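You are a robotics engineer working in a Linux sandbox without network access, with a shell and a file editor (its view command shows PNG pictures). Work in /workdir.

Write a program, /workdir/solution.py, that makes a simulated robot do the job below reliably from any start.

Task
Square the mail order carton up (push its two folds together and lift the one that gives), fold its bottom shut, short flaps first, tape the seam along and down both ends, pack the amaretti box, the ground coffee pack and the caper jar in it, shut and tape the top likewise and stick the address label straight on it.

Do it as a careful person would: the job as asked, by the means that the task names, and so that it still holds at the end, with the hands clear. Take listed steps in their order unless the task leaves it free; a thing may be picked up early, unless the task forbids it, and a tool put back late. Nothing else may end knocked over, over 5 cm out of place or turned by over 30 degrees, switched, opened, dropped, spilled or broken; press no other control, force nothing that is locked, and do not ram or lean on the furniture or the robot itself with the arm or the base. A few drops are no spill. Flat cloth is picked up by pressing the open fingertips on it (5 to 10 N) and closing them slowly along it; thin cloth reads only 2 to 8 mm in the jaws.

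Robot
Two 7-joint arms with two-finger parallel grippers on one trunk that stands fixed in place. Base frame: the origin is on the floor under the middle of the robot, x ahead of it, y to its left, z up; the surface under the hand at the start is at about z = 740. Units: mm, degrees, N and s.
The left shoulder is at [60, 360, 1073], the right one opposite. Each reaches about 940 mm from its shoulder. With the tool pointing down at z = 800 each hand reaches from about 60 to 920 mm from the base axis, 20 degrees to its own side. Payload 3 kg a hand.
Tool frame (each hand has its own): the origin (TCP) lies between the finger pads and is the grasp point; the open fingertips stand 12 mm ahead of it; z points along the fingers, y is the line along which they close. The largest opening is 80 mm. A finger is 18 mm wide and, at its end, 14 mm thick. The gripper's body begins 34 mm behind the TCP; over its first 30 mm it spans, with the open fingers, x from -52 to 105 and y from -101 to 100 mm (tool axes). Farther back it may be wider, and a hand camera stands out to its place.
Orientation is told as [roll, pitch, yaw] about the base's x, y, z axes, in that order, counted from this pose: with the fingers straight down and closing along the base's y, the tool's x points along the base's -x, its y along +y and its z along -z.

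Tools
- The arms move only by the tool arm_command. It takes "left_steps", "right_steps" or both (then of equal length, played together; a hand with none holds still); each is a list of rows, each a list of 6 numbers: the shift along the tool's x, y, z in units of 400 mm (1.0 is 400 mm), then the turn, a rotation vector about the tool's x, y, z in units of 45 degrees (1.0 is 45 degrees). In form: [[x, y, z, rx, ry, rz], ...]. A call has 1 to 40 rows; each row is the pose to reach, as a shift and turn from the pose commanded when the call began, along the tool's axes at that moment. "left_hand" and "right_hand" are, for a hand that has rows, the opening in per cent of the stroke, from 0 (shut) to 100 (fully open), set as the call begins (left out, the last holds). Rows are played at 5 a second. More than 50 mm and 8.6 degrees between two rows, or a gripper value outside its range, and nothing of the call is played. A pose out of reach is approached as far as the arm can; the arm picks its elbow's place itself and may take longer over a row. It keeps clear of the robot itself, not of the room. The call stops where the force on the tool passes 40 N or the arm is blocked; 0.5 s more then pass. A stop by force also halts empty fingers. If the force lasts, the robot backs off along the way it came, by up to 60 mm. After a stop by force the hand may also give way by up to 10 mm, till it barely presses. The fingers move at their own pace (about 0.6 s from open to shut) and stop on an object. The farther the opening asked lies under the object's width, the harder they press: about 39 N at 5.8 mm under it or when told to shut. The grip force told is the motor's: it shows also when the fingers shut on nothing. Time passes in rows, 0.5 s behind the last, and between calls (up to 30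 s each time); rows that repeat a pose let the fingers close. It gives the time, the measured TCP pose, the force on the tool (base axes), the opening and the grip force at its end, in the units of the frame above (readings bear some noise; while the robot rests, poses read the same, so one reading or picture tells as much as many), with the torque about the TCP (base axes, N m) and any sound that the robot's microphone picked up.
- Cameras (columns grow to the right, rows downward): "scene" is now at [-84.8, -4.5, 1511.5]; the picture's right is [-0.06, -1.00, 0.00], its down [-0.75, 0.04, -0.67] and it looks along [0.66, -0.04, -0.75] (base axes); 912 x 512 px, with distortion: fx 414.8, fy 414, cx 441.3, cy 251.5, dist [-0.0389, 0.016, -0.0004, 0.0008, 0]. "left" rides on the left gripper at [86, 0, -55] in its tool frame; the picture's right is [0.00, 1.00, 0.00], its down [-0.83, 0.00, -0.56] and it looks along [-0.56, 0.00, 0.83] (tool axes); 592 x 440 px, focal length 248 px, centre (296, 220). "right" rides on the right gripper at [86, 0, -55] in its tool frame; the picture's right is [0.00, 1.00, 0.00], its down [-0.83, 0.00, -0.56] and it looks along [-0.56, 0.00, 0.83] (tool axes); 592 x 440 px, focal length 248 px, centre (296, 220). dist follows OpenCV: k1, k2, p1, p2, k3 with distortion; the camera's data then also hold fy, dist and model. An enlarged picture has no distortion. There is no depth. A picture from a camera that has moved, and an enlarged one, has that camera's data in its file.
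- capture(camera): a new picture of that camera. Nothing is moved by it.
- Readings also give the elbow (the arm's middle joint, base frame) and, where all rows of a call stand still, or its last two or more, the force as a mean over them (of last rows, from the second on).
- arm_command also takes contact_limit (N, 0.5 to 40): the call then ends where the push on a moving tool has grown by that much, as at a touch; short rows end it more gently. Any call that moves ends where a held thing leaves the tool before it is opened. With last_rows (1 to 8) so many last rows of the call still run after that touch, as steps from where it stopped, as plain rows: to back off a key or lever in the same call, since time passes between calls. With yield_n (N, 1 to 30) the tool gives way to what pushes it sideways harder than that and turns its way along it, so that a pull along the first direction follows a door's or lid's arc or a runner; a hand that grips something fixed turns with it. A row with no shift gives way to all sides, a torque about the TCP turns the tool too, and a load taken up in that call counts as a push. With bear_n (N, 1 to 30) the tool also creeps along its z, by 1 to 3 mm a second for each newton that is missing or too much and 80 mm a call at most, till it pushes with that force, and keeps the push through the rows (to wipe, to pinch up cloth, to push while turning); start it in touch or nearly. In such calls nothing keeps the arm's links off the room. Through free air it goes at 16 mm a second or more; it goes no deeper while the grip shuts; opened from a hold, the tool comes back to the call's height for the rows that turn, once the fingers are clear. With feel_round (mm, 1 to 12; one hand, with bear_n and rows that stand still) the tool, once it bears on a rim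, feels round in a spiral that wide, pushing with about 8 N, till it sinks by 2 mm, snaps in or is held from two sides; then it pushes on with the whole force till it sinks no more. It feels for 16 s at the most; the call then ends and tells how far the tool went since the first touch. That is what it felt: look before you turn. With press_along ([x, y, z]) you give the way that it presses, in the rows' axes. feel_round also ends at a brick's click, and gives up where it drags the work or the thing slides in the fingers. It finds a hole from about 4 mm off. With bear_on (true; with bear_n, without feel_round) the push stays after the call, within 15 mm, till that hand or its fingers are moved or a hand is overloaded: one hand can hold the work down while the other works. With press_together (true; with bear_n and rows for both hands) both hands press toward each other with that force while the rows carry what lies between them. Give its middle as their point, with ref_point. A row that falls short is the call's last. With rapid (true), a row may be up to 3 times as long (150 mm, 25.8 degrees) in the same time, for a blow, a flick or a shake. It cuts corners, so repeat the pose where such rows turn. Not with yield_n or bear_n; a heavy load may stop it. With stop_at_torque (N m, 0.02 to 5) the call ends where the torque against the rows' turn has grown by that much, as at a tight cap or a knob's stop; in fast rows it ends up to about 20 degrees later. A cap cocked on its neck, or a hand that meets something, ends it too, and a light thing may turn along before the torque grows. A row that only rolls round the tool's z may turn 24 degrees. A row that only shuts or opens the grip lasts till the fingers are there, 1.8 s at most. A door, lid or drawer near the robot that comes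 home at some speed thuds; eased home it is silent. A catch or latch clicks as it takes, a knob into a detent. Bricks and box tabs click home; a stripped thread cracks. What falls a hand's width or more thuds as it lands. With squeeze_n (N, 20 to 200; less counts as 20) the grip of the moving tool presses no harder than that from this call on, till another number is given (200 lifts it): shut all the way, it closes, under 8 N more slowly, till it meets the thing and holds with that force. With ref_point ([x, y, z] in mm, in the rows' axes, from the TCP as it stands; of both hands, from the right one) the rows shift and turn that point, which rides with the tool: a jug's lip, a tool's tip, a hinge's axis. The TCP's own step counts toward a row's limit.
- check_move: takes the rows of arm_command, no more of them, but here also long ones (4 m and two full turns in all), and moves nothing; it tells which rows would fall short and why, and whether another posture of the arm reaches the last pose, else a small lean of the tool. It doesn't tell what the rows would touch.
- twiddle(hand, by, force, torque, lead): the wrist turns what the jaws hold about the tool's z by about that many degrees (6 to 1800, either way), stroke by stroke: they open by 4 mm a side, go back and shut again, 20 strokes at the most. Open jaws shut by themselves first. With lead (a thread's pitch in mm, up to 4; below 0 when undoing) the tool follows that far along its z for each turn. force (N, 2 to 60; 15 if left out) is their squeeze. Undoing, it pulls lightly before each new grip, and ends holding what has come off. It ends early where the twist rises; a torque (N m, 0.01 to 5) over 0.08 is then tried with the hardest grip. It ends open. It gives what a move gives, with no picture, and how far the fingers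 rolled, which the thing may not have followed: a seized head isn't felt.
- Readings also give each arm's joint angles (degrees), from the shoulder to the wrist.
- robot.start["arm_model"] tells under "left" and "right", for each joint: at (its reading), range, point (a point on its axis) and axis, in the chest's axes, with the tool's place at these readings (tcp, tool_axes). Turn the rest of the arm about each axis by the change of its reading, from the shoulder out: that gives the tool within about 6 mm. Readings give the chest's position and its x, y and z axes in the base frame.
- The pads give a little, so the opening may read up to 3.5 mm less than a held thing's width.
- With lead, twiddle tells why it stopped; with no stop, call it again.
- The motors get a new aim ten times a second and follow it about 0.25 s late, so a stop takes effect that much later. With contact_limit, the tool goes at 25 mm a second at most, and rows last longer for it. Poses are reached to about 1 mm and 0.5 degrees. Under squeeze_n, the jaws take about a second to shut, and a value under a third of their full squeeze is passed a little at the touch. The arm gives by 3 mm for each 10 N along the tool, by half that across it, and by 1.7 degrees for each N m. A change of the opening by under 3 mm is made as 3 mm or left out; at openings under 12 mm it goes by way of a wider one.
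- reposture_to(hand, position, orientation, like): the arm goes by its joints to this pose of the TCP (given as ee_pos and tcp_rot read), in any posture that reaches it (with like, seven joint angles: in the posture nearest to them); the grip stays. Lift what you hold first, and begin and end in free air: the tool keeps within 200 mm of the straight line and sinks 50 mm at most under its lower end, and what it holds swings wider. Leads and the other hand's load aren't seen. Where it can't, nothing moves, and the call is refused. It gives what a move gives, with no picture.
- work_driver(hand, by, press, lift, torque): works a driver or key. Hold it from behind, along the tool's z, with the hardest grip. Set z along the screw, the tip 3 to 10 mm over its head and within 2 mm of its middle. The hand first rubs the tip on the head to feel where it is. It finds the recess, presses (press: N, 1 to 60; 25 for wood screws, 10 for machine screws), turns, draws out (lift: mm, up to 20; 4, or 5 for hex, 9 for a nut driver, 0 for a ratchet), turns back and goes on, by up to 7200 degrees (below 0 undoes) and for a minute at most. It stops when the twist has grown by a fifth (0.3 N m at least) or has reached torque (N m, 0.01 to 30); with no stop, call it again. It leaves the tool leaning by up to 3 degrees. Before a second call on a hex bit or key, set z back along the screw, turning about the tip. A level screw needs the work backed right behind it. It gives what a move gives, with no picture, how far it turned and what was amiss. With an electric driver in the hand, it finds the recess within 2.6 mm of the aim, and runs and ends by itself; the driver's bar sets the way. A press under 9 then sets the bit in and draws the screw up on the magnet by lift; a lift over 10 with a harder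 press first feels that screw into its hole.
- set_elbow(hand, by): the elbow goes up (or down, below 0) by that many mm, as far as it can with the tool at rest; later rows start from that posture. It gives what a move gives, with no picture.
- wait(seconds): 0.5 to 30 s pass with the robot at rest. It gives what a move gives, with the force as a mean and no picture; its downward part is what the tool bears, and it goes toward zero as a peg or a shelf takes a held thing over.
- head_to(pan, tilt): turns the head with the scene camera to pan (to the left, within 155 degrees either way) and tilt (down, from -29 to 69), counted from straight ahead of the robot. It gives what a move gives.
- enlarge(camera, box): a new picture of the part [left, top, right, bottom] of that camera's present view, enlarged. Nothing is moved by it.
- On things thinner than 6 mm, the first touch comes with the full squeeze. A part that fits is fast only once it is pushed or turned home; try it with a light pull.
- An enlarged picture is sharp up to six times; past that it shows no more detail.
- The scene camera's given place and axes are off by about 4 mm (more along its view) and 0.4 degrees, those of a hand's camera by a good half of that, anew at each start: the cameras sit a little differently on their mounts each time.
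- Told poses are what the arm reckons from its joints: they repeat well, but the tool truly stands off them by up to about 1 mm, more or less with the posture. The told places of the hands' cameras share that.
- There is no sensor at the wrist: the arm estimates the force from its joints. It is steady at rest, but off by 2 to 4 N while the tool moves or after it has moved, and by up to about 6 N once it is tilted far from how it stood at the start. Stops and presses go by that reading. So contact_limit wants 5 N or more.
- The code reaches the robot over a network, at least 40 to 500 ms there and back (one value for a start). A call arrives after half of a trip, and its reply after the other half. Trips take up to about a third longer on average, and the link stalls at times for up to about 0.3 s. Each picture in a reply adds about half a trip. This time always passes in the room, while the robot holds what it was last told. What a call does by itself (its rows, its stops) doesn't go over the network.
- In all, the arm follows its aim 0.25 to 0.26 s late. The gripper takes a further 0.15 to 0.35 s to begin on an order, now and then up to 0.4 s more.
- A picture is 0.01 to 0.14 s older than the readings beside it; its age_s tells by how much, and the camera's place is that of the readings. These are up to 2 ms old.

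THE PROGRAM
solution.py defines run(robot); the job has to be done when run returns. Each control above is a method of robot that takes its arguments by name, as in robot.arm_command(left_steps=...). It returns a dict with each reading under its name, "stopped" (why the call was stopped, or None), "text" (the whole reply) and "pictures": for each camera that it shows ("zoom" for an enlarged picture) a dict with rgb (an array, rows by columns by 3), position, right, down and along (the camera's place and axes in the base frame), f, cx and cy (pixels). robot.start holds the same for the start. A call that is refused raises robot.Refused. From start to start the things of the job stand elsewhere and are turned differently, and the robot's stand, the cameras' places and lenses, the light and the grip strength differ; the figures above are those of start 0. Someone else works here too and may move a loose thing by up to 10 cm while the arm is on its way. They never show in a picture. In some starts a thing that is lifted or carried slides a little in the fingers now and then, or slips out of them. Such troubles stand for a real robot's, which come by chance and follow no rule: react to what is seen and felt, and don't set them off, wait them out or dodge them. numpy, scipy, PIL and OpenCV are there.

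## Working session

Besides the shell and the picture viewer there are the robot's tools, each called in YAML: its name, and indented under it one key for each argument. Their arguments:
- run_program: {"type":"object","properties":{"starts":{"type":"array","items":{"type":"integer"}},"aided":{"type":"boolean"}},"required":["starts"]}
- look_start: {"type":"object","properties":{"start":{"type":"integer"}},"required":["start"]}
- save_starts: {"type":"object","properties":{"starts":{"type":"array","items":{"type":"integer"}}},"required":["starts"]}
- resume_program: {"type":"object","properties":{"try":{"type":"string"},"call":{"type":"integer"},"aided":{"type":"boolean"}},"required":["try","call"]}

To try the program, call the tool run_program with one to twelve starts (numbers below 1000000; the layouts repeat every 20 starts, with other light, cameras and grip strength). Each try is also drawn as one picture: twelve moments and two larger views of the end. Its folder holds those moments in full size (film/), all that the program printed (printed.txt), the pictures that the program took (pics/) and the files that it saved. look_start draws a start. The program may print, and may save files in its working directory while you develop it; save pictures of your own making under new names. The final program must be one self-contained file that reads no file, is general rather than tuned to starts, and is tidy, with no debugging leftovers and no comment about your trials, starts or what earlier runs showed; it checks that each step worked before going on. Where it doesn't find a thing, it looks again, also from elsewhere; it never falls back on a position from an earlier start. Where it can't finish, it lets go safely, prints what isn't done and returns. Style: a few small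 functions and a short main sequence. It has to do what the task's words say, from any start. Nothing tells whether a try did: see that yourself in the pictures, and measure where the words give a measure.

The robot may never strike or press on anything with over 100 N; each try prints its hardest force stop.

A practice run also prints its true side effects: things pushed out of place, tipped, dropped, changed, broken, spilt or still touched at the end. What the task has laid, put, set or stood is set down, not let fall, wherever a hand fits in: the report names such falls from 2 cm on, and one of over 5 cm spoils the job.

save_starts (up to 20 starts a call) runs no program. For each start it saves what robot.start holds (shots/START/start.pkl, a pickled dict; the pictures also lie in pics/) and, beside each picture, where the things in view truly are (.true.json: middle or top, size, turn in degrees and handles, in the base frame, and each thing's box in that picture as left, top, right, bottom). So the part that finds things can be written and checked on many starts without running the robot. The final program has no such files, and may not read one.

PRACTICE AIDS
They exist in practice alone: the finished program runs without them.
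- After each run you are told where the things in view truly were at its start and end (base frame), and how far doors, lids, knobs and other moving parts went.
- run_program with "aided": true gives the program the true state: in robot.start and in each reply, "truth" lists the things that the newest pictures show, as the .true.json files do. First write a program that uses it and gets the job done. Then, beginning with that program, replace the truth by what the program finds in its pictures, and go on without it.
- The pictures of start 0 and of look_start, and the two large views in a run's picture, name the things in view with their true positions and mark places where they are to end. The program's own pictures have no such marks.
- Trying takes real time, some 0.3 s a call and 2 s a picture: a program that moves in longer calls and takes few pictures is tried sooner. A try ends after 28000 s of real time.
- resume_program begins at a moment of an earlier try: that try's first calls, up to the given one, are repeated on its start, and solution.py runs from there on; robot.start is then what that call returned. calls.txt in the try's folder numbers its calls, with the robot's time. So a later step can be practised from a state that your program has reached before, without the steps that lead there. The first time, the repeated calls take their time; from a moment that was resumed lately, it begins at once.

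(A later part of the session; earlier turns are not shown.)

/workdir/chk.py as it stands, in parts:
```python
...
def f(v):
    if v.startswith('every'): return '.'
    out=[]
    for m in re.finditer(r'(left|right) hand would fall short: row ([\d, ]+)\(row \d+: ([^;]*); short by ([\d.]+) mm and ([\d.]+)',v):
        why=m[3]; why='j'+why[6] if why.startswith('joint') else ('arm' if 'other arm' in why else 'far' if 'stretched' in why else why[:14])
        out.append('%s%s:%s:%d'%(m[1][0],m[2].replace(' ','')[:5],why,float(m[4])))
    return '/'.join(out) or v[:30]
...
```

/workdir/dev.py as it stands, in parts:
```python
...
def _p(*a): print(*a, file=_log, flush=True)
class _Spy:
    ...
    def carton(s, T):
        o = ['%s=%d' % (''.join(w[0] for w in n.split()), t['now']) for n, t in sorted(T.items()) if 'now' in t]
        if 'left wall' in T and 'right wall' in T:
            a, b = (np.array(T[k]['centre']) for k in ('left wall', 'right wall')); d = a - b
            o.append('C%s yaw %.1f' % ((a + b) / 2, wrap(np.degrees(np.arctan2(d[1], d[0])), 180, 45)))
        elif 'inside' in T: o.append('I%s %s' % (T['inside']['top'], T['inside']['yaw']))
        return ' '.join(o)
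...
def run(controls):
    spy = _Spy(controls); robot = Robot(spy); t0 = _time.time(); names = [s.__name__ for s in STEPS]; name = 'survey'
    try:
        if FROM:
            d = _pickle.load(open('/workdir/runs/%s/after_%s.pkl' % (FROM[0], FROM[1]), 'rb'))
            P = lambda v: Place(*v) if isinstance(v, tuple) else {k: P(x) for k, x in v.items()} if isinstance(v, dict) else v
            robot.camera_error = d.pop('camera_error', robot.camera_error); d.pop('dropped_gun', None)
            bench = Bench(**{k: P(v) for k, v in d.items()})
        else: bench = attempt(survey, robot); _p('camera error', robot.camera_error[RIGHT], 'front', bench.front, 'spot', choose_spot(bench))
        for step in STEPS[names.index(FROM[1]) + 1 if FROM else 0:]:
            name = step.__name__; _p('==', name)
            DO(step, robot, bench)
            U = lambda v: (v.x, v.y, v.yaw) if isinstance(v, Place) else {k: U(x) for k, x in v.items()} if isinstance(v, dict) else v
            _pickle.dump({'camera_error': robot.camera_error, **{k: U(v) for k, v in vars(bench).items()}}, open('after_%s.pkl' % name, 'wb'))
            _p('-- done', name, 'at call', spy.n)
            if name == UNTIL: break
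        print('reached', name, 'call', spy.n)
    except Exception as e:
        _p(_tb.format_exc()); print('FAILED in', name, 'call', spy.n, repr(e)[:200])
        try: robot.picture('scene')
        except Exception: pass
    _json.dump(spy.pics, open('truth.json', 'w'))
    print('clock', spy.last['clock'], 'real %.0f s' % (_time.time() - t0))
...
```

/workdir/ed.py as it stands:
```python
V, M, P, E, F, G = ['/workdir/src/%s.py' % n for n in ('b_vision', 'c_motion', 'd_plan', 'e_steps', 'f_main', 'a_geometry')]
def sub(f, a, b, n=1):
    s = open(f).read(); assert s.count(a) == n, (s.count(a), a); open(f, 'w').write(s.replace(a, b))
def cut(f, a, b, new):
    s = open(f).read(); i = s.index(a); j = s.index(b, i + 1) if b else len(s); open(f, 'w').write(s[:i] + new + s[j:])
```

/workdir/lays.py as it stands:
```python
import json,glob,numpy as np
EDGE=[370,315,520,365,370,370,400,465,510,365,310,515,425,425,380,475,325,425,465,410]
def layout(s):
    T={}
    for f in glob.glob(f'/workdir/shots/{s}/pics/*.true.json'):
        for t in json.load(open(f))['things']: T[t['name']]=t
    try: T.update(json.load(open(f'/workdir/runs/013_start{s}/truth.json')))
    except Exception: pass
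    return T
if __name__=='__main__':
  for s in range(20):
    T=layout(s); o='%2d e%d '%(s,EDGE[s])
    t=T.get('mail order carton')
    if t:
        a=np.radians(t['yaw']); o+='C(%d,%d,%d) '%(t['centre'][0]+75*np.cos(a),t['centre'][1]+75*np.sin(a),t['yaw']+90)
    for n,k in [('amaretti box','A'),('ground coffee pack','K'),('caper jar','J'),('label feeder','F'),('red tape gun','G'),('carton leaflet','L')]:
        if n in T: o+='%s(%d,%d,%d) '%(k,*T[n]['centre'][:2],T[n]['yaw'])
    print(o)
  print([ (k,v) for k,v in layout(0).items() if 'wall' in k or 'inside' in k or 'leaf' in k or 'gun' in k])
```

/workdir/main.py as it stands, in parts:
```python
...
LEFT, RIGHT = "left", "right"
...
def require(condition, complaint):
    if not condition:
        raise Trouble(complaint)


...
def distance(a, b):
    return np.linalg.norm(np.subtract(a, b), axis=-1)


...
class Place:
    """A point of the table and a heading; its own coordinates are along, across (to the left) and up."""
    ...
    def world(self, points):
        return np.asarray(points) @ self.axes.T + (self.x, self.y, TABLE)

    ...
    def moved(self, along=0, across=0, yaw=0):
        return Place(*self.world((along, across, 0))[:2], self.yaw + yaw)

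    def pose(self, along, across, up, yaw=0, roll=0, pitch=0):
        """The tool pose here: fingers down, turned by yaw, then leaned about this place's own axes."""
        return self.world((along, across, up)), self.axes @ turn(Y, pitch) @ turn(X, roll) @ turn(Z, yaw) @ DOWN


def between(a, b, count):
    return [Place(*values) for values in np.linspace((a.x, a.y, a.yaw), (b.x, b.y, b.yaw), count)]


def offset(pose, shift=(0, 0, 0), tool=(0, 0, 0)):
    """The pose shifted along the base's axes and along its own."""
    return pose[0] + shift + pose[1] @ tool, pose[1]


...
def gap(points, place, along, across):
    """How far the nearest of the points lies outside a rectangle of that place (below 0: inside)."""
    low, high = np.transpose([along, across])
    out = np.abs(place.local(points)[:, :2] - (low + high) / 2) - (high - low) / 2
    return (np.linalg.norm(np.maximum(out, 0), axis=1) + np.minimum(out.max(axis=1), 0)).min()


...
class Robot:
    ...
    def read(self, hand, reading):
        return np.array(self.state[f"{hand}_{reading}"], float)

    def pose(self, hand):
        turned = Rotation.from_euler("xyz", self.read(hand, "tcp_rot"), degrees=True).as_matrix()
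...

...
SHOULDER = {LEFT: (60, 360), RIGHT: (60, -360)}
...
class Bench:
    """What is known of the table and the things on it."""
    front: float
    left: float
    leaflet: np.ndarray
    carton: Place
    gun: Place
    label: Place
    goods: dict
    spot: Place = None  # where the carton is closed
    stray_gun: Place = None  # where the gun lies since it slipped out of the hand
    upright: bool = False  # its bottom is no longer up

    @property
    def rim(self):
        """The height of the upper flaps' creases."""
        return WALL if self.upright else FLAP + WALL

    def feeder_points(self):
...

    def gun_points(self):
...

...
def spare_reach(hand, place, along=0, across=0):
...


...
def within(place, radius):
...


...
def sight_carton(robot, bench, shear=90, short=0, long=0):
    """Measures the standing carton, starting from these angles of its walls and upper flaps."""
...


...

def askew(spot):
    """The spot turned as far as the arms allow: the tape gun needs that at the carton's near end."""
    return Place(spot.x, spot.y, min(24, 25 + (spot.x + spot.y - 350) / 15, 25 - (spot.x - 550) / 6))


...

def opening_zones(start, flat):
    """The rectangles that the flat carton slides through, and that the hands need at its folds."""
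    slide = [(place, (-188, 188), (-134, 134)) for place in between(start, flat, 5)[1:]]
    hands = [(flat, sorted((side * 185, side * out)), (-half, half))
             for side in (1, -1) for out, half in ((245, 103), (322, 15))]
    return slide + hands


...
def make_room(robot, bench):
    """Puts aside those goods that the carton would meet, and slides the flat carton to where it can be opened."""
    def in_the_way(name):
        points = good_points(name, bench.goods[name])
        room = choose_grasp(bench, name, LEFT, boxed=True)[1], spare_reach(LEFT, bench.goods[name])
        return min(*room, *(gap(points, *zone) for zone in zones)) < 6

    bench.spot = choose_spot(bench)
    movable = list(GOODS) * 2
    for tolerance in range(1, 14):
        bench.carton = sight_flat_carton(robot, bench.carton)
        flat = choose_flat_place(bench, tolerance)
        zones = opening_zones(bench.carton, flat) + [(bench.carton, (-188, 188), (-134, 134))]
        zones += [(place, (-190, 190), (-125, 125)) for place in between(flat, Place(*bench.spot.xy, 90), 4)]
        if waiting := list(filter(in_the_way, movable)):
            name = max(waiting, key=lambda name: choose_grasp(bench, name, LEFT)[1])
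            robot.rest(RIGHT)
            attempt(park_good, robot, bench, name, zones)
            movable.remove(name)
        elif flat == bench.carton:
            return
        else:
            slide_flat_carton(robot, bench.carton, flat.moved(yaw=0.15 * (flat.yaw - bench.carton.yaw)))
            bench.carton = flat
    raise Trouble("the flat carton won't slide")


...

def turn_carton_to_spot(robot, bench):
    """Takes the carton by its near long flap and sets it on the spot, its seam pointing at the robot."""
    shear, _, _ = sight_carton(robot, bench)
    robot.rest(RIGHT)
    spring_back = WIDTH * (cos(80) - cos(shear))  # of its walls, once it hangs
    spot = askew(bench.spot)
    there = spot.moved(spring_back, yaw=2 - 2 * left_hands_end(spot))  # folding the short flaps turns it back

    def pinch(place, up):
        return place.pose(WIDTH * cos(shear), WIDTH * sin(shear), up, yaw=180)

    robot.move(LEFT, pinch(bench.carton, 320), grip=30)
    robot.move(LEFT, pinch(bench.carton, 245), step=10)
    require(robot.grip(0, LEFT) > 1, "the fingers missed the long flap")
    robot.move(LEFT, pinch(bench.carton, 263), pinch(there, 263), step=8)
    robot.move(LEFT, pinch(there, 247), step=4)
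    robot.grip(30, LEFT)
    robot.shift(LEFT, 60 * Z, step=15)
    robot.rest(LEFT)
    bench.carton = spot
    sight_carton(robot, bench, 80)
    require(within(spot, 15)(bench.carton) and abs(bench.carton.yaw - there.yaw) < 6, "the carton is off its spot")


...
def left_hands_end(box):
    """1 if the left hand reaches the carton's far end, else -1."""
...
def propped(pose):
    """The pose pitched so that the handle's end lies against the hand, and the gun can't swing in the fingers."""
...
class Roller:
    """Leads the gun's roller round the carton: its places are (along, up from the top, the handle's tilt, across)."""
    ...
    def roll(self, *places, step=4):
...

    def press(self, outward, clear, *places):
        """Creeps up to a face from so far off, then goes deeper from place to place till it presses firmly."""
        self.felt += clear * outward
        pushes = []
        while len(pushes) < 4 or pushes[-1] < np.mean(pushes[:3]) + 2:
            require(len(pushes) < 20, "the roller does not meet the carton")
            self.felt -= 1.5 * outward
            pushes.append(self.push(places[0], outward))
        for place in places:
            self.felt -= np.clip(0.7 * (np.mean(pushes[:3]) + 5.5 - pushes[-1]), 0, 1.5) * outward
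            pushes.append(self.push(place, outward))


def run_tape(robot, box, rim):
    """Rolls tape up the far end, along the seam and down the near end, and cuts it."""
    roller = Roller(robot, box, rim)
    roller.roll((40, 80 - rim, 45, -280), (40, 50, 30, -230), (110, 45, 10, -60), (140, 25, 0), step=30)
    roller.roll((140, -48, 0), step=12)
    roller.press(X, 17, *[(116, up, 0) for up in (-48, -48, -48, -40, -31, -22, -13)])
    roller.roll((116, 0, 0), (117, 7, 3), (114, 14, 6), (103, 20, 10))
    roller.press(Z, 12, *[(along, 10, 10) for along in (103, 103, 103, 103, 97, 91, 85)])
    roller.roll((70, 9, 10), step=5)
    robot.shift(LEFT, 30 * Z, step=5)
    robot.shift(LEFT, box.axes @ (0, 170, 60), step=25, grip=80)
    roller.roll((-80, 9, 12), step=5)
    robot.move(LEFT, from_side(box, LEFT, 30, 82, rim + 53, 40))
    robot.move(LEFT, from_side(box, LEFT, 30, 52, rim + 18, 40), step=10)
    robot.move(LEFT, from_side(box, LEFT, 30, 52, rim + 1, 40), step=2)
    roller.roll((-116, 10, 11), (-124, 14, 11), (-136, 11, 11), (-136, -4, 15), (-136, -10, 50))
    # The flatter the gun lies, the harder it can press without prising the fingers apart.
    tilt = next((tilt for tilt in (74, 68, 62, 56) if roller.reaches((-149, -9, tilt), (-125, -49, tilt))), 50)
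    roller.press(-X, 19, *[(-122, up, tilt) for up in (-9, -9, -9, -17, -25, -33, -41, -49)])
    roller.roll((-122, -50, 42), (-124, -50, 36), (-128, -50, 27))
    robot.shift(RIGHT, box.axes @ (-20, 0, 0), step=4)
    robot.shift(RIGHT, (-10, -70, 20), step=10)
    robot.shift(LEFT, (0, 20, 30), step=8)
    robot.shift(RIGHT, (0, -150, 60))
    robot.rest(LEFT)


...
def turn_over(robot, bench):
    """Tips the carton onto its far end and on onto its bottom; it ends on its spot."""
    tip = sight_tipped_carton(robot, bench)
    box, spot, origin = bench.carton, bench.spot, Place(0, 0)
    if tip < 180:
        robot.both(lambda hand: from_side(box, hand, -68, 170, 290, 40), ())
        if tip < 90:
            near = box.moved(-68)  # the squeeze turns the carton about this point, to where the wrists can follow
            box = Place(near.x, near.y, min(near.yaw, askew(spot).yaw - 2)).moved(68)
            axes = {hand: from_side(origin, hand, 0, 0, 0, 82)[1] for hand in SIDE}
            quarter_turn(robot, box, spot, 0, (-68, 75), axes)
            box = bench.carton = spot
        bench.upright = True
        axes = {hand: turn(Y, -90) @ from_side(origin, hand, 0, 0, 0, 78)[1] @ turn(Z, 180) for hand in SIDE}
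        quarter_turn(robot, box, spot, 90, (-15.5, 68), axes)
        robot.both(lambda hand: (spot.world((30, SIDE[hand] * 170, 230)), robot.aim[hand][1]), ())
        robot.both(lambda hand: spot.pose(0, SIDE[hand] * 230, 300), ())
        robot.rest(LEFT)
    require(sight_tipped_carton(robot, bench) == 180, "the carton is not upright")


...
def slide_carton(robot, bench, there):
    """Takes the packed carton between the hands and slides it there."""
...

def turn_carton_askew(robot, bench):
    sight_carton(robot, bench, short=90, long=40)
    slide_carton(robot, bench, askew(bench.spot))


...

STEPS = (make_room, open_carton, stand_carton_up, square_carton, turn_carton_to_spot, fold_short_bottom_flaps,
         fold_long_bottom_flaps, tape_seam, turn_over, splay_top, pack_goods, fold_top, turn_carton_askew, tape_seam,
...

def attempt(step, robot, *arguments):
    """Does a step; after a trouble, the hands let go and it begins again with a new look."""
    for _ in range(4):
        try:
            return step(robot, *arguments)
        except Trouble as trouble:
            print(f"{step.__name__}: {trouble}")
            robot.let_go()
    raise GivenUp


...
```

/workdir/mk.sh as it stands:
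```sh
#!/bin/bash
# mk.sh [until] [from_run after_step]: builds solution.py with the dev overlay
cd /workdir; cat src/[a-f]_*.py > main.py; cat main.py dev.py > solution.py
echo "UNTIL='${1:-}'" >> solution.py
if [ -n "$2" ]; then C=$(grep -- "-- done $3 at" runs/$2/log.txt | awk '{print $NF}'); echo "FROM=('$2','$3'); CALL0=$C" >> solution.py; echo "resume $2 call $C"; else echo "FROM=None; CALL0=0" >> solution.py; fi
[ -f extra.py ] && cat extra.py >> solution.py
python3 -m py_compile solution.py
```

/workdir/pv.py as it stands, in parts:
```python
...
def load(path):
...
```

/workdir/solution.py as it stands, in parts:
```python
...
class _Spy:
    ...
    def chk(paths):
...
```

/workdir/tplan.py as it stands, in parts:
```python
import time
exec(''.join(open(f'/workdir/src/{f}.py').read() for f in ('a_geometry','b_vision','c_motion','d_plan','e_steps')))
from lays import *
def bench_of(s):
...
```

```bash
cd /workdir && python3 - <<'E'
import json,re,numpy as np
exec(''.join(open(f'/workdir/src/{f}.py').read() for f in ('a_geometry','b_vision','c_motion','d_plan','e_steps')))
d=json.load(open('runs/087_start41/chk.json'))
rows=[]
for k,v in d.items():
    x,y,yaw,rim=map(int,k.split()); box=Place(x,y,yaw)
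    fails={}
    for h,rs in re.findall(r'(left|right) hand would fall short: row ([\d, ]+)',v):
        fails[h]=[int(a) for a in rs.replace(' ','').strip(',').split(',')]
    r=Roller(None,box,rim)
    G=lambda a,u,t,c=0: propped(offset(r.pose(a,u,t,c),tool=(177,34,0)))
    def wr(p): return p[0]-p[1][:,2]*190
    near=distance(box.world((-390,-195,0))[:2],SHOULDER[RIGHT])
    far=distance(wr(G(140,25,0)),(60,-360,1073)); 
    R=fails.get('right',[])
    rows.append((x,y,yaw,rim,int(near),int(far),int(distance(box.world((140,-195,0))[:2],SHOULDER[RIGHT])),R,fails.get('left',[]),re.findall(r'\(row \d+: ([^;(]*)[^)]*?\)?; short by ([\d.]+)',v)))
for r in rows:
    if r[3]==187 or True:
        if (any(a<12 for a in r[7]) or r[8] or (215<r[4]<245 and r[3]==112)): print(r)
E
```

```text
(500, -170, 24, 112, 219, 680, 650, [], [], [])
(500, -200, 24, 112, 240, 676, 648, [], [], [])
(500, -230, 18, 112, 218, 662, 633, [14], [], [("the arm would meet the robot's body", '15.0')])
(500, -260, 18, 112, 243, 662, 634, [], [], [])
(530, -140, 24, 112, 225, 714, 684, [], [], [])
(530, -170, 24, 112, 242, 710, 680, [], [], [])
(530, -200, 18, 112, 216, 693, 663, [], [], [])
(530, -230, 18, 112, 237, 692, 663, [], [], [])
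(560, -170, 18, 112, 222, 726, 695, [], [], [])
(560, -200, 18, 112, 239, 723, 693, [], [], [])
(560, -260, 12, 112, 234, 710, 680, [], [], [])
(560, -260, 30, 187, 370, 750, 718, [], [1], [('the arm is stretched', '9.0')])
(590, -140, 18, 112, 235, 759, 727, [], [], [])
(590, -200, 12, 112, 219, 739, 707, [], [], [])
(590, -230, 12, 112, 236, 739, 708, [], [], [])
(590, -260, 12, 187, 255, 748, 710, [], [1], [('the arm is stretched', '5.0')])
(590, -260, 18, 187, 300, 760, 724, [], [1, 2], [('the arm is stretched', '13.0')])
(590, -260, 24, 187, 346, 771, 737, [], [1, 2], [('the arm is stretched', '21.0')])
(590, -260, 30, 187, 391, 780, 748, [], [1, 2], [('the arm is stretched', '30.0')])
(590, -260, 30, 112, 391, 772, 748, [], [1, 2], [('the arm is stretched', '10.0')])
(620, -140, 12, 112, 225, 772, 739, [], [], [])
(620, -140, 24, 187, 306, 810, 773, [4, 5], [], [('the arm is stretched', '27.0')])
(620, -140, 24, 112, 306, 803, 773, [4, 5], [], [('the arm is stretched', '9.0')])
(620, -140, 30, 187, 350, 823, 788, [4, 5], [], [('the arm is stretched', '68.0')])
(620, -140, 30, 112, 350, 816, 788, [4, 5], [], [('the arm is stretched', '45.0')])
(620, -170, 12, 112, 233, 770, 738, [], [], [])
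(620, -170, 24, 187, 318, 806, 770, [4, 5], [], [('the arm is stretched', '23.0')])
(620, -170, 30, 187, 363, 818, 784, [4, 5], [], [('the arm is stretched', '67.0')])
(620, -170, 30, 112, 363, 811, 784, [4, 5], [], [('the arm is stretched', '40.0')])
(620, -200, 24, 187, 333, 803, 768, [4, 5], [], [('the arm is stretched', '23.0')])
(620, -200, 30, 187, 379, 814, 781, [4, 5], [], [('the arm is stretched', '68.0')])
(620, -200, 30, 112, 379, 807, 781, [4, 5], [], [('the arm is stretched', '40.0')])
(620, -230, 18, 187, 305, 790, 753, [], [1], [('the arm is stretched', '5.0')])
(620, -230, 24, 187, 350, 801, 767, [4, 5], [1, 2], [('the arm is stretched', '14.0'), ('the arm is stretched', '22.0')])
(620, -230, 30, 187, 396, 811, 779, [2, 4, 5], [1, 2], [('the arm is stretched', '23.0'), ('the arm is stretched', '12.0')])
(620, -230, 30, 112, 396, 804, 779, [4, 5], [], [('the arm is stretched', '42.0')])
(620, -260, 12, 187, 278, 777, 740, [], [1, 2], [('the arm is stretched', '25.0')])
(620, -260, 12, 112, 278, 769, 740, [], [1], [('the arm is stretched', '7.0')])
(620, -260, 18, 187, 323, 790, 754, [], [1, 2, 3, 4, 5, 6, 7, 8, 9], [('the arm is stretched', '34.0')])
(620, -260, 18, 112, 323, 782, 754, [], [1, 2], [('the arm is stretched', '14.0')])
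(620, -260, 24, 187, 369, 801, 767, [4, 5], [1, 2, 3, 4, 5, 6, 7, 8, 9], [('the arm is stretched', '41.0'), ('the arm is stretched', '23.0')])
(620, -260, 24, 112, 369, 793, 767, [], [1, 2, 3, 4, 5, 6, 7, 8, 9], [('the arm is stretched', '23.0')])
(620, -260, 30, 187, 414, 810, 778, [1, 2, 3, 4, 5], [1, 2, 3, 4, 5, 6, 7, 8, 9], [('the arm is stretched', '50.0'), ('the arm is stretched', '20.0')])
(620, -260, 30, 112, 414, 802, 778, [1, 2, 4, 5], [1, 2, 3, 4, 5, 6, 7, 8, 9], [('the arm is stretched', '31.0'), ('the arm is stretched', '20.0')])
```

```bash
cd /workdir && sed -n '/^FROM=/,$p' runs/086_start41/solution.py; cat tl.sh; grep -E "push|==|!!" runs/086_start41/log.txt | cut -c1-110 | head -90; python3 -c "
from lays import *
T=layout(0); print(T['label feeder']); print(T['red tape gun'])"
```

```text
FROM=('084_start41','fold_long_bottom_flaps'); CALL0=154
RETRY=False
PROP=18
def propped(pose): return pose[0], pose[1] @ turn(Y, -PROP)
def tape_bottom(robot, bench):
    global GUN_GRIP, ROLLER, PROP
    sight_carton(robot, bench, short=90, long=40); robot.rest(RIGHT); hold_long_flaps(robot, bench)
    T=[(0,1.5),(0,3),(0,4.5),(6,3),(0,1.5),(0,3),(0,4.5),(6,3)]
    for gx,gz,prop,tests in [(-36,29,18,T),(-36,29,21,T),(-36,29,24,T[:4])]:
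        GUN_GRIP=(gx,-16,gz); ROLLER=(141-gx,34,29-gz); PROP=prop
        try:
          with using_gun(robot, bench):
            r=Roller(robot,bench.carton,bench.rim); rim=bench.rim
            r.roll((40, 80 - rim, 45, -280), (40, 50, 30, -230), (110, 45, 10, -60), (145, 25, 0), step=30)
            r.roll((145,-48,0),step=12)
            for tilt,dd in tests:
                P=[]
                r.roll((142,-48,tilt,25),step=8)
                for d,up in [(d,-48) for d in (139,137,135,133,124,121)]+[(121-dd*(k+1),up) for k,up in enumerate((-40,-31,-22,-13))]:
                    P.append(r.push((d,up,tilt,25),X))
                P=np.array(P)-np.mean(P[1:4])
                print((gx,gz,prop),(tilt,dd),P[4:].round(1),'mean %.2f'%P[-4:].mean(),robot.read(RIGHT,'opening'))
                r.roll((142,-13,tilt,25),step=8)
            r.roll((145,25,0),(110, 45, 10, -60),(40, 50, 30, -230),step=20)
        except Trouble as t: print(gx,gz,prop,t); robot.rest(RIGHT)
STEPS=STEPS[:7]+(tape_bottom,)
#!/bin/bash
# tl.sh run step: compact tape log (push, opening)
sed -n "/^== $2/,/^-- done $2/p" /workdir/runs/$1*/log.txt | python3 -c "
import sys,re
o='';last=None;line=''
for l in sys.stdin:
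    m=re.search(r' o(\d+\.\d) g',l)
    if m and ' r p' in l: o=m.group(1)
    m=re.match(r'\s+push (\S+) at \((.*)\) \[(.*)\]',l)
    if m:
        f=[float(v) for v in m.group(3).split()]
        if m.group(2)!=last: line+='\n (%s):'%m.group(2); last=m.group(2)
        line+=' %s@%.1f'%(m.group(1),f[2] if last.startswith('103') else f[0])+('' if float(o)<22.25 else '(o%s)'%o[1:])
    elif 'TROUBLE' in l or 'saw carton' in l or 'shows tape' in l or 'stopped' in l: line+='\n'+l.strip()[:200]; last=None
print(line)"
== tape_bottom
   push 0.2 at (139, -48, 0, 25) [0. 0. 0.]
   push -0.0 at (137, -48, 0, 25) [0. 0. 0.]
   push 0.2 at (135, -48, 0, 25) [0. 0. 0.]
   push 0.0 at (133, -48, 0, 25) [0. 0. 0.]
   push 3.0 at (124, -48, 0, 25) [0. 0. 0.]
   push 4.0 at (121, -48, 0, 25) [0. 0. 0.]
   push 3.9 at (119.5, -40, 0, 25) [0. 0. 0.]
   push 4.2 at (118.0, -31, 0, 25) [0. 0. 0.]
   push 4.2 at (116.5, -22, 0, 25) [0. 0. 0.]
   push 3.9 at (115.0, -13, 0, 25) [0. 0. 0.]
   push -0.7 at (139, -48, 0, 25) [0. 0. 0.]
   push -0.4 at (137, -48, 0, 25) [0. 0. 0.]
   push -0.1 at (135, -48, 0, 25) [0. 0. 0.]
   push -0.3 at (133, -48, 0, 25) [0. 0. 0.]
   push 1.6 at (124, -48, 0, 25) [0. 0. 0.]
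   push 2.9 at (121, -48, 0, 25) [0. 0. 0.]
   push 3.1 at (118, -40, 0, 25) [0. 0. 0.]
   push 3.8 at (115, -31, 0, 25) [0. 0. 0.]
   push 4.1 at (112, -22, 0, 25) [0. 0. 0.]
   push 3.3 at (109, -13, 0, 25) [0. 0. 0.]
   push -0.0 at (139, -48, 0, 25) [0. 0. 0.]
   push -0.2 at (137, -48, 0, 25) [0. 0. 0.]
   push 0.0 at (135, -48, 0, 25) [0. 0. 0.]
   push -0.1 at (133, -48, 0, 25) [0. 0. 0.]
   push 0.3 at (124, -48, 0, 25) [0. 0. 0.]
   push 2.9 at (121, -48, 0, 25) [0. 0. 0.]
   push 3.8 at (116.5, -40, 0, 25) [0. 0. 0.]
   push 4.3 at (112.0, -31, 0, 25) [0. 0. 0.]
   push 4.5 at (107.5, -22, 0, 25) [0. 0. 0.]
   push 4.5 at (103.0, -13, 0, 25) [0. 0. 0.]
   push 0.0 at (139, -48, 6, 25) [0. 0. 0.]
   push -0.1 at (137, -48, 6, 25) [0. 0. 0.]
   push 0.0 at (135, -48, 6, 25) [0. 0. 0.]
   push -0.1 at (133, -48, 6, 25) [0. 0. 0.]
   push -0.1 at (124, -48, 6, 25) [0. 0. 0.]
   push 2.0 at (121, -48, 6, 25) [0. 0. 0.]
   push 3.8 at (118, -40, 6, 25) [0. 0. 0.]
   push 4.1 at (115, -31, 6, 25) [0. 0. 0.]
   push 3.9 at (112, -22, 6, 25) [0. 0. 0.]
   push 4.1 at (109, -13, 6, 25) [0. 0. 0.]
   push -0.1 at (139, -48, 0, 25) [0. 0. 0.]
   push -0.1 at (137, -48, 0, 25) [0. 0. 0.]
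   push -0.2 at (135, -48, 0, 25) [0. 0. 0.]
   push -0.5 at (133, -48, 0, 25) [0. 0. 0.]
   push -0.1 at (124, -48, 0, 25) [0. 0. 0.]
   push 2.2 at (121, -48, 0, 25) [0. 0. 0.]
   push 2.8 at (119.5, -40, 0, 25) [0. 0. 0.]
   push 3.4 at (118.0, -31, 0, 25) [0. 0. 0.]
   push 3.5 at (116.5, -22, 0, 25) [0. 0. 0.]
   push 3.1 at (115.0, -13, 0, 25) [0. 0. 0.]
   push -0.4 at (139, -48, 0, 25) [0. 0. 0.]
   push -0.3 at (137, -48, 0, 25) [0. 0. 0.]
   push -0.2 at (135, -48, 0, 25) [0. 0. 0.]
   push -0.1 at (133, -48, 0, 25) [0. 0. 0.]
   push 1.0 at (124, -48, 0, 25) [0. 0. 0.]
   push 3.3 at (121, -48, 0, 25) [0. 0. 0.]
   push 4.0 at (118, -40, 0, 25) [0. 0. 0.]
   push 4.2 at (115, -31, 0, 25) [0. 0. 0.]
   push 4.4 at (112, -22, 0, 25) [0. 0. 0.]
   push 5.1 at (109, -13, 0, 25) [0. 0. 0.]
   push 0.0 at (139, -48, 0, 25) [0. 0. 0.]
   push -0.2 at (137, -48, 0, 25) [0. 0. 0.]
   push 0.0 at (135, -48, 0, 25) [0. 0. 0.]
   push -0.0 at (133, -48, 0, 25) [0. 0. 0.]
   push 0.7 at (124, -48, 0, 25) [0. 0. 0.]
   push 3.0 at (121, -48, 0, 25) [0. 0. 0.]
   push 3.1 at (116.5, -40, 0, 25) [0. 0. 0.]
   push 3.7 at (112.0, -31, 0, 25) [0. 0. 0.]
   push 4.4 at (107.5, -22, 0, 25) [0. 0. 0.]
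   push 4.2 at (103.0, -13, 0, 25) [0. 0. 0.]
   push -0.5 at (139, -48, 6, 25) [0. 0. 0.]
   push -0.6 at (137, -48, 6, 25) [0. 0. 0.]
   push -0.1 at (135, -48, 6, 25) [0. 0. 0.]
   push -0.2 at (133, -48, 6, 25) [0. 0. 0.]
   push 0.2 at (124, -48, 6, 25) [0. 0. 0.]
   push 2.4 at (121, -48, 6, 25) [0. 0. 0.]
   push 3.9 at (118, -40, 6, 25) [0. 0. 0.]
   push 3.9 at (115, -31, 6, 25) [0. 0. 0.]
   push 3.8 at (112, -22, 6, 25) [0. 0. 0.]
   push 4.1 at (109, -13, 6, 25) [0. 0. 0.]
   push -0.1 at (139, -48, 0, 25) [0. 0. 0.]
   push 0.1 at (137, -48, 0, 25) [0. 0. 0.]
   push -0.1 at (135, -48, 0, 25) [0. 0. 0.]
   push 0.1 at (133, -48, 0, 25) [0. 0. 0.]
   push 0.2 at (124, -48, 0, 25) [0. 0. 0.]
   push 1.9 at (121, -48, 0, 25) [0. 0. 0.]
   push 2.7 at (119.5, -40, 0, 25) [0. 0. 0.]
   push 2.5 at (118.0, -31, 0, 25) [0. 0. 0.]
   push 2.7 at (116.5, -22, 0, 25) [0. 0. 0.]
{'name': 'label feeder', 'centre': [751.0, 40.0, 777.0], 'size': [120.0, 118.0, 75.0], 'yaw': -100.0, 'tilt': 0, 'foot_top_z': [740.0, 815.0]}
{'name': 'red tape gun', 'centre': [632.0, -575.0, 769.0], 'size': [307.0, 125.0, 58.0], 'yaw': 22.0, 'tilt': 0, 'foot_top_z': [740.0, 798.0], 'handles': [[551.0, -625.0, 769.0]]}
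```

```bash
cd /workdir && cat runs/085_start41/printed.txt runs/086_start41/printed.txt | cut -c1-150; grep -n "grasp_gun" runs/086_start41/log.txt | cut -c1-200 | head -12
```

```text
(-40, 29, 18) (0, 0, 0, 0) [1.4 2.3 3.5 4.2 3.8 4.4 4.6 4.5 4.7 4.5] mean 4.53 23.0
(-40, 29, 18) (8, 0, 0, 0) [0.7 2.  2.9 3.1 3.4 3.7 3.9 4.1 3.8 4.1] mean 3.93 22.7
(-40, 29, 18) (0, 10, 0, 0) [-0.2  1.3  2.3  3.3  3.6  3.5  3.7  3.9  4.   4.3] mean 3.89 22.7
(-40, 29, 18) (0, -10, 0, 0) [-0.3  0.6  2.1  2.5  2.8  3.1  2.9  3.1  3.3  3.2] mean 3.12 22.7
(-40, 29, 18) (0, 0, 1, 0) [1.9 2.6 3.2 3.6 3.6 3.7 4.1 4.1 4.1 4.3] mean 4.07 23.0
(-40, 29, 18) (0, 0, -1, 0) [0.7 2.5 3.4 3.8 4.  4.  4.  3.9 3.8 3.7] mean 3.85 22.7
(-40, 29, 18) (0, 0, 0, 12) [1.  1.9 2.7 3.  3.1 2.8 3.1 3.9 4.1 4.3] mean 3.63 23.0
(-40, 29, 18) (0, 0, 0, -12) [1.5 2.3 3.5 4.  4.1 4.  4.1 4.5 4.3 4.5] mean 4.28 23.0
(-40, 29, 18) (0, 0, 0, 0) [1.  2.1 3.2 3.8 3.8 3.9 3.9 4.3 4.3 4.2] mean 4.12 22.7
(-34, 29, 18) (0, 0, 0, 0) [1.  2.2 3.2 3.7 3.7 3.7 3.9 4.1 4.2 4.4] mean 4.06 23.0
(-34, 29, 18) (0, 0, 0, 0) [1.6 2.9 4.  4.1 4.  4.1 4.2 4.3 4.3 4.3] mean 4.24 23.0
(-34, 22, 14) (0, 0, 0, 0) [1.1 2.5 2.9 3.4 3.7 3.8 3.9 4.1 3.9 3.8] mean 3.91 23.0
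(-34, 22, 14) (0, 0, 0, 0) [0.9 2.9 4.  4.2 4.2 4.5 4.4 4.5 4.1 4.2] mean 4.35 23.0
(-34, 35, 21) (0, 0, 0, 0) [0.6 2.6 3.2 3.4 3.6 4.1 4.  4.2 4.  4.2] mean 4.09 23.0
(-34, 35, 21) (0, 0, 0, 0) [0.6 2.7 3.6 4.  4.1 4.4 4.6 4.6 4.5 4.6] mean 4.53 23.0
(-36, 29, 0) (0, 0, 0, 0) [2.6 3.3 3.7 4.3 4.4 4.6 4.7 4.3 4.4 4.4] mean 4.49 23.0
(-36, 29, 0) (0, 0, 0, 0) [2.3 3.3 3.4 3.5 3.7 3.9 3.9 3.8 3.9 4.1] mean 3.94 23.0
(-34, 29, 21) (0, 0, 0, 0) [-0.1  0.7  2.7  3.5  4.   4.1  4.1  4.2  4.4  4.2] mean 4.19 22.7
(-34, 29, 21) (0, 0, 0, 0) [0.4 1.3 2.6 3.6 4.3 4.7 4.9 5.  5.1 5.3] mean 4.99 22.7
reached tape_bottom call 561
clock 890.5 real 1118 s
(-36, 29, 18) (0, 1.5) [3.  4.  3.9 4.2 4.1 3.9] mean 4.01 22.4
(-36, 29, 18) (0, 3) [1.9 3.1 3.4 4.1 4.3 3.6] mean 3.86 23.0
(-36, 29, 18) (0, 4.5) [0.4 3.  3.9 4.4 4.6 4.6] mean 4.38 23.4
(-36, 29, 18) (6, 3) [-0.   2.1  3.9  4.2  3.9  4.2] mean 4.04 22.7
(-36, 29, 18) (0, 1.5) [0.1 2.5 3.1 3.7 3.7 3.4] mean 3.47 22.4
(-36, 29, 18) (0, 3) [1.2 3.5 4.2 4.4 4.6 5.3] mean 4.63 23.0
(-36, 29, 18) (0, 4.5) [0.8 3.1 3.2 3.8 4.5 4.3] mean 3.93 23.4
(-36, 29, 18) (6, 3) [0.5 2.7 4.2 4.2 4.1 4.4] mean 4.23 22.7
(-36, 29, 21) (0, 1.5) [0.2 1.9 2.6 2.5 2.7 3.1] mean 2.72 22.4
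(-36, 29, 21) (0, 3) [0.6 3.  3.4 3.9 4.  4.5] mean 3.97 22.7
(-36, 29, 21) (0, 4.5) [0.3 2.2 3.2 3.7 3.6 4.1] mean 3.67 23.4
(-36, 29, 21) (6, 3) [0.1 1.5 3.4 3.9 4.3 4.7] mean 4.07 22.7
(-36, 29, 21) (0, 1.5) [0.2 2.  3.1 3.4 3.6 3.3] mean 3.34 22.4
(-36, 29, 21) (0, 3) [0.2 1.7 3.  3.5 3.5 3.7] mean 3.43 22.7
(-36, 29, 21) (0, 4.5) [0.2 1.5 3.4 4.  4.4 4.4] mean 4.05 23.4
(-36, 29, 21) (6, 3) [-0.1  0.6  3.   3.5  3.9  3.6] mean 3.49 22.7
(-36, 29, 24) (0, 1.5) [-0.   2.3  3.   3.   3.5  3.8] mean 3.31 22.4
(-36, 29, 24) (0, 3) [-0.   1.9  3.5  4.   3.8  4.1] mean 3.85 22.7
(-36, 29, 24) (0, 4.5) [-0.8  1.9  3.7  4.3  4.   4.4] mean 4.09 23.4
(-36, 29, 24) (6, 3) [0.2 2.2 3.7 3.9 3.7 3.9] mean 3.82 22.7
reached tape_bottom call 452
clock 756.2 real 831 s
21:[170] grasp_gun:1087 t=383 r p[ 541.4 -765.8  828.6] r[  0 -18  34] F[ 0.2 -0.7  0.2] T[ 5 -5 -2] o57.9 g0 e1276  
22:[171] grasp_gun:1088 t=386 r p[ 540.3 -766.   768.8] r[  0 -18  34] F[-0.4 -1.7  3.2] T[-5 20 13] o57.9 g0 e1244  
23:[172] grasp_gun:1089 t=389 r p[ 540.9 -766.2  768.2] r[  0 -18  34] F[-0.2 -0.3  2.1] T[-22  20  12] o22.1 g21 e1243  
215:[281] grasp_gun:1087 t=526 r p[ 548.7 -756.9  829.2] r[  0 -21  34] F[-0.1 -0.6 -0.7] T[ 0 -1 22] o57.9 g0 e1286  
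216:[282] grasp_gun:1088 t=529 r p[ 548.9 -757.8  770.5] r[  0 -20  34] F[-0.4 -2.2  3.8] T[-7 35 38] o57.9 g0 e1252  
217:[283] grasp_gun:1089 t=532 r p[ 549.  -757.7  770. ] r[  0 -21  34] F[ 0.8 -2.9  2.8] T[-19  35  30] o22.1 g21 e1253  
409:[392] grasp_gun:1087 t=669 r p[ 557.8 -748.9  829.7] r[  0 -24  33] F[ 0.6 -0.8  0.4] T[18 13 13] o57.9 g0 e1289  
410:[393] grasp_gun:1088 t=672 r p[ 556.2 -750.2  770.3] r[  0 -23  33] F[-2.4 -2.2  4.4] T[-20  17  16] o57.9 g0 e1256  
411:[394] grasp_gun:1089 t=674 r p[ 556.6 -749.9  770.2] r[  0 -24  33] F[-2.1 -1.6  3.7] T[-2 20  9] o22.1 g20 e1257  
```

```bash
cd /workdir && cp -r src src_087 && python3 - <<'E'
from ed import *
sub(P,"""    spot: Place = None  # where the carton is closed
""","""    spot: Place = None  # where the carton is turned over and packed
    taping: Place = None  # where it is taped
""")
cut(P,"def askew(spot):","def opening_zones",'''def standing_room(bench, place):
    """The room round the standing carton, and for the hands at its short flaps."""
    return min(max(spare_reach(LEFT, place, 189) + 60, spare_reach(RIGHT, place, 189) + 35),
               place.x - bench.front - 90, gap(bench.leaflet, place, (-165, 165), (-120, 120)),
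               gap(bench.gun_points(), place, (-100, 100), (-190, 190)))


def best_place(merit, *yaws):
    return max((Place(x, y, yaw) for x in range(480, 660, 5) for y in range(-260, -40, 5) for yaw in yaws), key=merit)


def choose_spot(bench):
    """A place where both hands can get beside the carton, and the left one into it."""
    feeder = bench.feeder_points()

    def merit(spot):
        room = min(standing_room(bench, spot), spare_reach(LEFT, spot, 53, 15), spare_reach(LEFT, spot, 0, -43),
                   gap(feeder, spot, (-115, 115), (-215, 215)))
        return min(room, 12) - 0.04 * distance(spot.xy, (555, -170))

    return best_place(merit, 15)


def choose_taping_place(bench):
    """A place near the spot, so far askew that the right arm can lead the tape gun down both ends."""
    feeder = bench.feeder_points()

    def merit(place):
        near, far, handle = distance(place.world([(-390, -195, 0), (140, -195, 0), (-420, 0, 0)])[:, :2], SHOULDER[RIGHT])
        room = min(standing_room(bench, place), spare_reach(LEFT, place, -70), (near - 220) / 3, 760 - far, handle - 85,
                   gap(feeder, place, (-115, 115), (-130, 130)), gap(feeder, place, (0, 190), (-40, 40)))
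        return min(room, 12) - 0.04 * distance(place.xy, bench.spot.xy) - 0.1 * place.yaw

    return best_place(merit, 16, 20, 24)


''')
sub(E,"""    bench.spot = choose_spot(bench)
""","""    bench.spot = choose_spot(bench)
    bench.taping = choose_taping_place(bench)
""")
sub(E,"""between(flat, Place(*bench.spot.xy, 90), 4)]
""","""between(flat, Place(*bench.spot.xy, 90), 4)]
        zones += [(bench.taping, (-135, 135), (-135, 135))]
""")
E
cat > tspot.py <<'E'
exec(open('tplan.py').read().split("if __name__")[0])
import pickle,glob
for s in range(20):
    b=bench_of(s)
    fs=sorted(f for k in range(0,100,20) for f in glob.glob('runs/0[6-9]*_start%d/after_make_room.pkl'%(s+k)))
    if fs: d=pickle.load(open(fs[-1],'rb')); b.leaflet=d['leaflet']; b.gun=Place(*d['gun']); b.label=Place(*d['label']); b.front=d['front']
    t0=time.time(); b.spot=spot=choose_spot(b); p=choose_taping_place(b); feeder,gun=b.feeder_points(),b.gun_points()
    near, far, handle = distance(p.world([(-390, -195, 0), (140, -195, 0), (-420, 0, 0)])[:, :2], SHOULDER[RIGHT])
    print(s,'*'*bool(fs),(spot.x,spot.y),(p.x,p.y,p.yaw),'near %d far %d handle %d'%(near,far,handle),np.round([standing_room(b,p),spare_reach(LEFT,p,-70),spare_reach(LEFT,p,189)+55,gap(feeder, p, (-115, 115), (-130, 130)), gap(feeder, p, (0, 190), (-40, 40))]).astype(int),'limit %.0f'%(23+(p.x+p.y-350)/15),'%.1fs'%(time.time()-t0))
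E
python3 tspot.py
```

```text
0 * (550, -170) (550, -170, 24) near 258 far 700 handle 108 [90 73 27 68 44] limit 25 1.8s
1 * (480, -235) (510, -260, 24) near 293 far 657 handle 97 [ 86  20   4  89 119] limit 16 1.8s
2 * (615, -110) (615, -165, 16) near 254 far 744 handle 170 [ 11  44 -45 136 180] limit 30 1.8s
3 * (550, -170) (550, -170, 24) near 258 far 700 handle 108 [90 73 27 52 84] limit 25 1.8s
4 * (525, -170) (545, -175, 24) near 257 far 695 handle 102 [89 72 29 15 14] limit 24 1.8s
5 * (550, -170) (550, -170, 24) near 258 far 700 handle 108 [ 49  73  27 159 189] limit 25 1.7s
6 * (550, -170) (550, -170, 24) near 258 far 700 handle 108 [39 73 27 91 39] limit 25 1.7s
7 * (570, -155) (570, -190, 20) near 256 far 709 handle 118 [ 14  49 -12  88  18] limit 25 1.7s
8 * (615, -110) (615, -165, 16) near 254 far 744 handle 170 [ 11  44 -45 113 137] limit 30 1.7s
9 * (550, -170) (550, -170, 24) near 258 far 700 handle 108 [ 90  73  27  96 145] limit 25 1.7s
10 * (535, -170) (535, -225, 24) near 282 far 682 handle 98 [ 14  37   7 151 179] limit 20 1.7s
11 * (620, -45) (620, -180, 16) near 265 far 748 handle 168 [ 12  30 -58 124  49] limit 29 1.7s
12 * (550, -170) (550, -170, 24) near 258 far 700 handle 108 [ 46  73  27 111  41] limit 25 1.7s
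13 * (550, -170) (550, -170, 24) near 258 far 700 handle 108 [ 46  73  27 107  95] limit 25 1.8s
14 * (510, -185) (545, -185, 24) near 263 far 694 handle 101 [ 69  64  23  43 100] limit 24 1.8s
15 * (570, -155) (570, -160, 24) near 270 far 721 handle 129 [14 68 16 87 14] limit 27 1.8s
16 * (550, -170) (550, -170, 24) near 258 far 700 handle 108 [ 63  73  27  91 112] limit 25 1.7s
17 * (510, -220) (530, -235, 24) near 286 far 677 handle 97 [ 22  31   4  65 100] limit 19 1.8s
18 * (570, -155) (570, -165, 24) near 272 far 720 handle 128 [14 64 13 87 13] limit 27 1.7s
19 * (550, -170) (545, -185, 24) near 263 far 694 handle 101 [37 64 23 59 13] limit 24 1.8s
```

```bash
cd /workdir && python3 - <<'E'
from ed import *
cut(P,"def standing_room(","def opening_zones",'''def choose_stand(bench, room_for_work, yaws):
    """A place with room for the standing carton, for the hands at its short flaps and for the work to be done."""
    feeder, gun = bench.feeder_points(), bench.gun_points()

    def merit(place):
        room = min(room_for_work(place, feeder), place.x - bench.front - 90,
                   max(spare_reach(LEFT, place, 189) + 60, spare_reach(RIGHT, place, 189) + 40),
                   gap(bench.leaflet, place, (-165, 165), (-120, 120)), gap(feeder, place, (0, 190), (-40, 40)),
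                   gap(gun, place, (-100, 100), (-190, 190)))
        return min(room, 12) - 0.04 * distance(place.xy, (555, -170)) - 0.1 * place.yaw

    return max((Place(x, y, yaw) for x in range(480, 660, 5) for y in range(-260, -40, 5) for yaw in yaws), key=merit)


def room_to_pack(place, feeder):
    """Both hands have to get beside the carton, and the left one into it."""
    return min(spare_reach(LEFT, place, 53, 15), spare_reach(LEFT, place, 0, -43),
               gap(feeder, place, (-115, 115), (-215, 215)))


def room_to_tape(place, feeder):
    """The right wrist and the gun's handle have to keep their distance from the shoulder at either end."""
    near, far, handle = distance(place.world([(-390, -195, 0), (140, -195, 0), (-420, 0, 0)])[:, :2], SHOULDER[RIGHT])
    return min((near - 220) / 3, 760 - far, handle - 85, spare_reach(LEFT, place, -70),
               gap(feeder, place, (-115, 115), (-150, 150)))


''')
sub(E,"""    bench.spot = choose_spot(bench)
    bench.taping = choose_taping_place(bench)
""","""    bench.spot = choose_stand(bench, room_to_pack, yaws=[15])
    bench.taping = choose_stand(bench, room_to_tape, yaws=[16, 20, 24])
""")
E
sed -i 's/b.spot=spot=choose_spot(b); p=choose_taping_place(b)/b.spot=spot=choose_stand(b,room_to_pack,[15]); p=choose_stand(b,room_to_tape,[16,20,24])/; s/standing_room(b,p),/room_to_pack(spot,feeder),room_to_tape(p,feeder),/' tspot.py; python3 tspot.py
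```

```text
0 * (550, -170) (555, -170, 24) near 262 far 705 handle 112 [15 14 70 23 63 44] limit 25 1.0s
1 * (480, -235) (555, -210, 20) near 256 far 693 handle 100 [  3  12  42 -11  31  95] limit 23 1.0s
2 * (620, -105) (620, -200, 16) near 274 far 748 handle 162 [ 12  12  15 -69 164 215] limit 28 1.0s
3 * (550, -170) (555, -170, 24) near 262 far 705 handle 112 [15 14 70 23 50 85] limit 25 1.0s
4 * (525, -170) (545, -175, 24) near 257 far 695 handle 102 [12 13 72 29 15 14] limit 24 1.0s
5 * (550, -170) (555, -170, 24) near 262 far 705 handle 112 [ 15  14  70  23 158 188] limit 25 1.0s
6 * (550, -170) (555, -170, 24) near 262 far 705 handle 112 [15 14 70 23 87 39] limit 25 1.0s
7 * (565, -165) (570, -190, 20) near 256 far 709 handle 118 [  9  12  49 -12  88  18] limit 25 1.0s
8 * (620, -105) (620, -200, 16) near 274 far 748 handle 162 [ 12  12  15 -69 137 170] limit 28 1.0s
9 * (550, -170) (555, -170, 24) near 262 far 705 handle 112 [ 15  14  70  23  95 145] limit 25 1.0s
10 * (535, -170) (535, -225, 24) near 282 far 682 handle 98 [ 25  13  37   7 151 179] limit 20 1.0s
11 * (620, -105) (620, -200, 16) near 274 far 748 handle 162 [ 12  12  15 -69 129  54] limit 28 1.0s
12 * (550, -170) (555, -170, 24) near 262 far 705 handle 112 [ 15  14  70  23 106  38] limit 25 1.0s
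13 * (550, -170) (555, -170, 24) near 262 far 705 handle 112 [ 15  14  70  23 103  94] limit 25 1.0s
14 * (510, -185) (555, -175, 24) near 265 far 705 handle 112 [13 15 66 20 34 90] limit 25 1.0s
15 * (570, -155) (570, -190, 20) near 256 far 709 handle 118 [ 13  12  49 -12  94  38] limit 25 1.0s
16 * (550, -170) (555, -170, 24) near 262 far 705 handle 112 [ 15  14  70  23  89 113] limit 25 1.0s
17 * (510, -220) (555, -210, 20) near 256 far 693 handle 100 [ -2  12  42 -11  28  98] limit 23 1.0s
18 * (565, -160) (570, -190, 20) near 256 far 709 handle 118 [ 12  12  49 -12  89  22] limit 25 1.0s
19 * (550, -170) (570, -190, 20) near 256 far 709 handle 118 [ 15  12  49 -12  32  18] limit 25 1.0s
```

```bash
cd /workdir && python3 - <<'E'
from ed import *
sub(E,'''def turn_carton_to_spot(robot, bench):
    """Takes the carton by its near long flap and sets it on the spot, its seam pointing at the robot."""''','''def lift_to_taping_place(robot, bench):
    """Takes the carton by its near long flap and sets it down with its seam pointing at the robot."""''')
sub(E,"""    spot = askew(bench.spot)
    there = spot.moved(spring_back, yaw=2 - 2 * left_hands_end(spot))  # folding the short flaps turns it back
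""","""    goal = bench.taping
    there = goal.moved(spring_back, yaw=2 - 2 * left_hands_end(goal))  # folding the short flaps turns it back
""")
sub(E,"""    bench.carton = spot
    sight_carton(robot, bench, 80)
    require(within(spot, 15)(bench.carton) and abs(bench.carton.yaw - there.yaw) < 6, "the carton is off its spot")
""","""    bench.carton = goal
    sight_carton(robot, bench, 80)
    require(within(goal, 15)(bench.carton) and abs(bench.carton.yaw - there.yaw) < 6, "the carton is off its place")
""")
sub(E,"min(near.yaw, askew(spot).yaw - 2))","min(near.yaw, 20))")
sub(E,"""def turn_carton_askew(robot, bench):
    sight_carton(robot, bench, short=90, long=40)
    slide_carton(robot, bench, askew(bench.spot))
""","""def slide_to_taping_place(robot, bench):
    sight_carton(robot, bench, short=90, long=40)
    slide_carton(robot, bench, bench.taping)
""")
cut(F,"STEPS = (","def attempt",'''STEPS = (make_room, open_carton, stand_carton_up, square_carton, lift_to_taping_place, fold_short_bottom_flaps,
         fold_long_bottom_flaps, tape_seam, turn_over, splay_top, pack_goods, fold_top, slide_to_taping_place,
         tape_seam, stick_label)


''')
sub(E,'''    def press(self, outward, clear, *places):
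        """Creeps up to a face from so far off, then goes deeper from place to place till it presses firmly."""
''','''    def press(self, outward, clear, give, *places):
        """Creeps up to a face from so far off, then goes deeper from place to place till it presses firmly.
        give is how far the gun yields in the hand for a newton."""
''')
sub(E,"np.clip(0.7 * (np.mean(pushes[:3]) + 5.5 - pushes[-1]), 0, 1.5) * outward","give * np.clip(np.mean(pushes[:3]) + 5.5 - pushes[-1], 0, 2.2) * outward")
sub(E,"""    roller.press(X, 17, *[(116, up, 0) for up in (-48, -48, -48, -40, -31, -22, -13)])
    roller.roll((116, 0, 0), (117, 7, 3), (114, 14, 6), (103, 20, 10))
    roller.press(Z, 12, *[""","""    roller.press(X, 17, 1.6, *[(116, up, 0) for up in (-48, -48, -48, -48, -48, -38, -27, -15)])
    roller.roll((116, 0, 0), (117, 7, 3), (114, 14, 6))
    roller.felt *= 0
    roller.roll((103, 20, 10))
    roller.press(Z, 12, 0.7, *[""")
sub(E,"""roller.press(-X, 19, *[(-122, up, tilt) for up in (-9, -9, -9, -17, -25, -33, -41, -49)])""","""roller.press(-X, 19, 1, *[(-122, up, tilt) for up in (-9, -9, -9, -17, -25, -33, -41, -49, -49)])""")
sub('/workdir/dev.py',", 'spot', choose_spot(bench))",")")
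sub('/workdir/dev.py',"            _p('-- done'","            if name == 'make_room': _p('   spot', bench.spot, 'taping', bench.taping)\n            _p('-- done'")
E
grep -n "askew\|choose_spot" src/*.py dev.py; ./mk.sh; awk 'length>120' main.py; grep -c . solution.py
```

```text
1289
```

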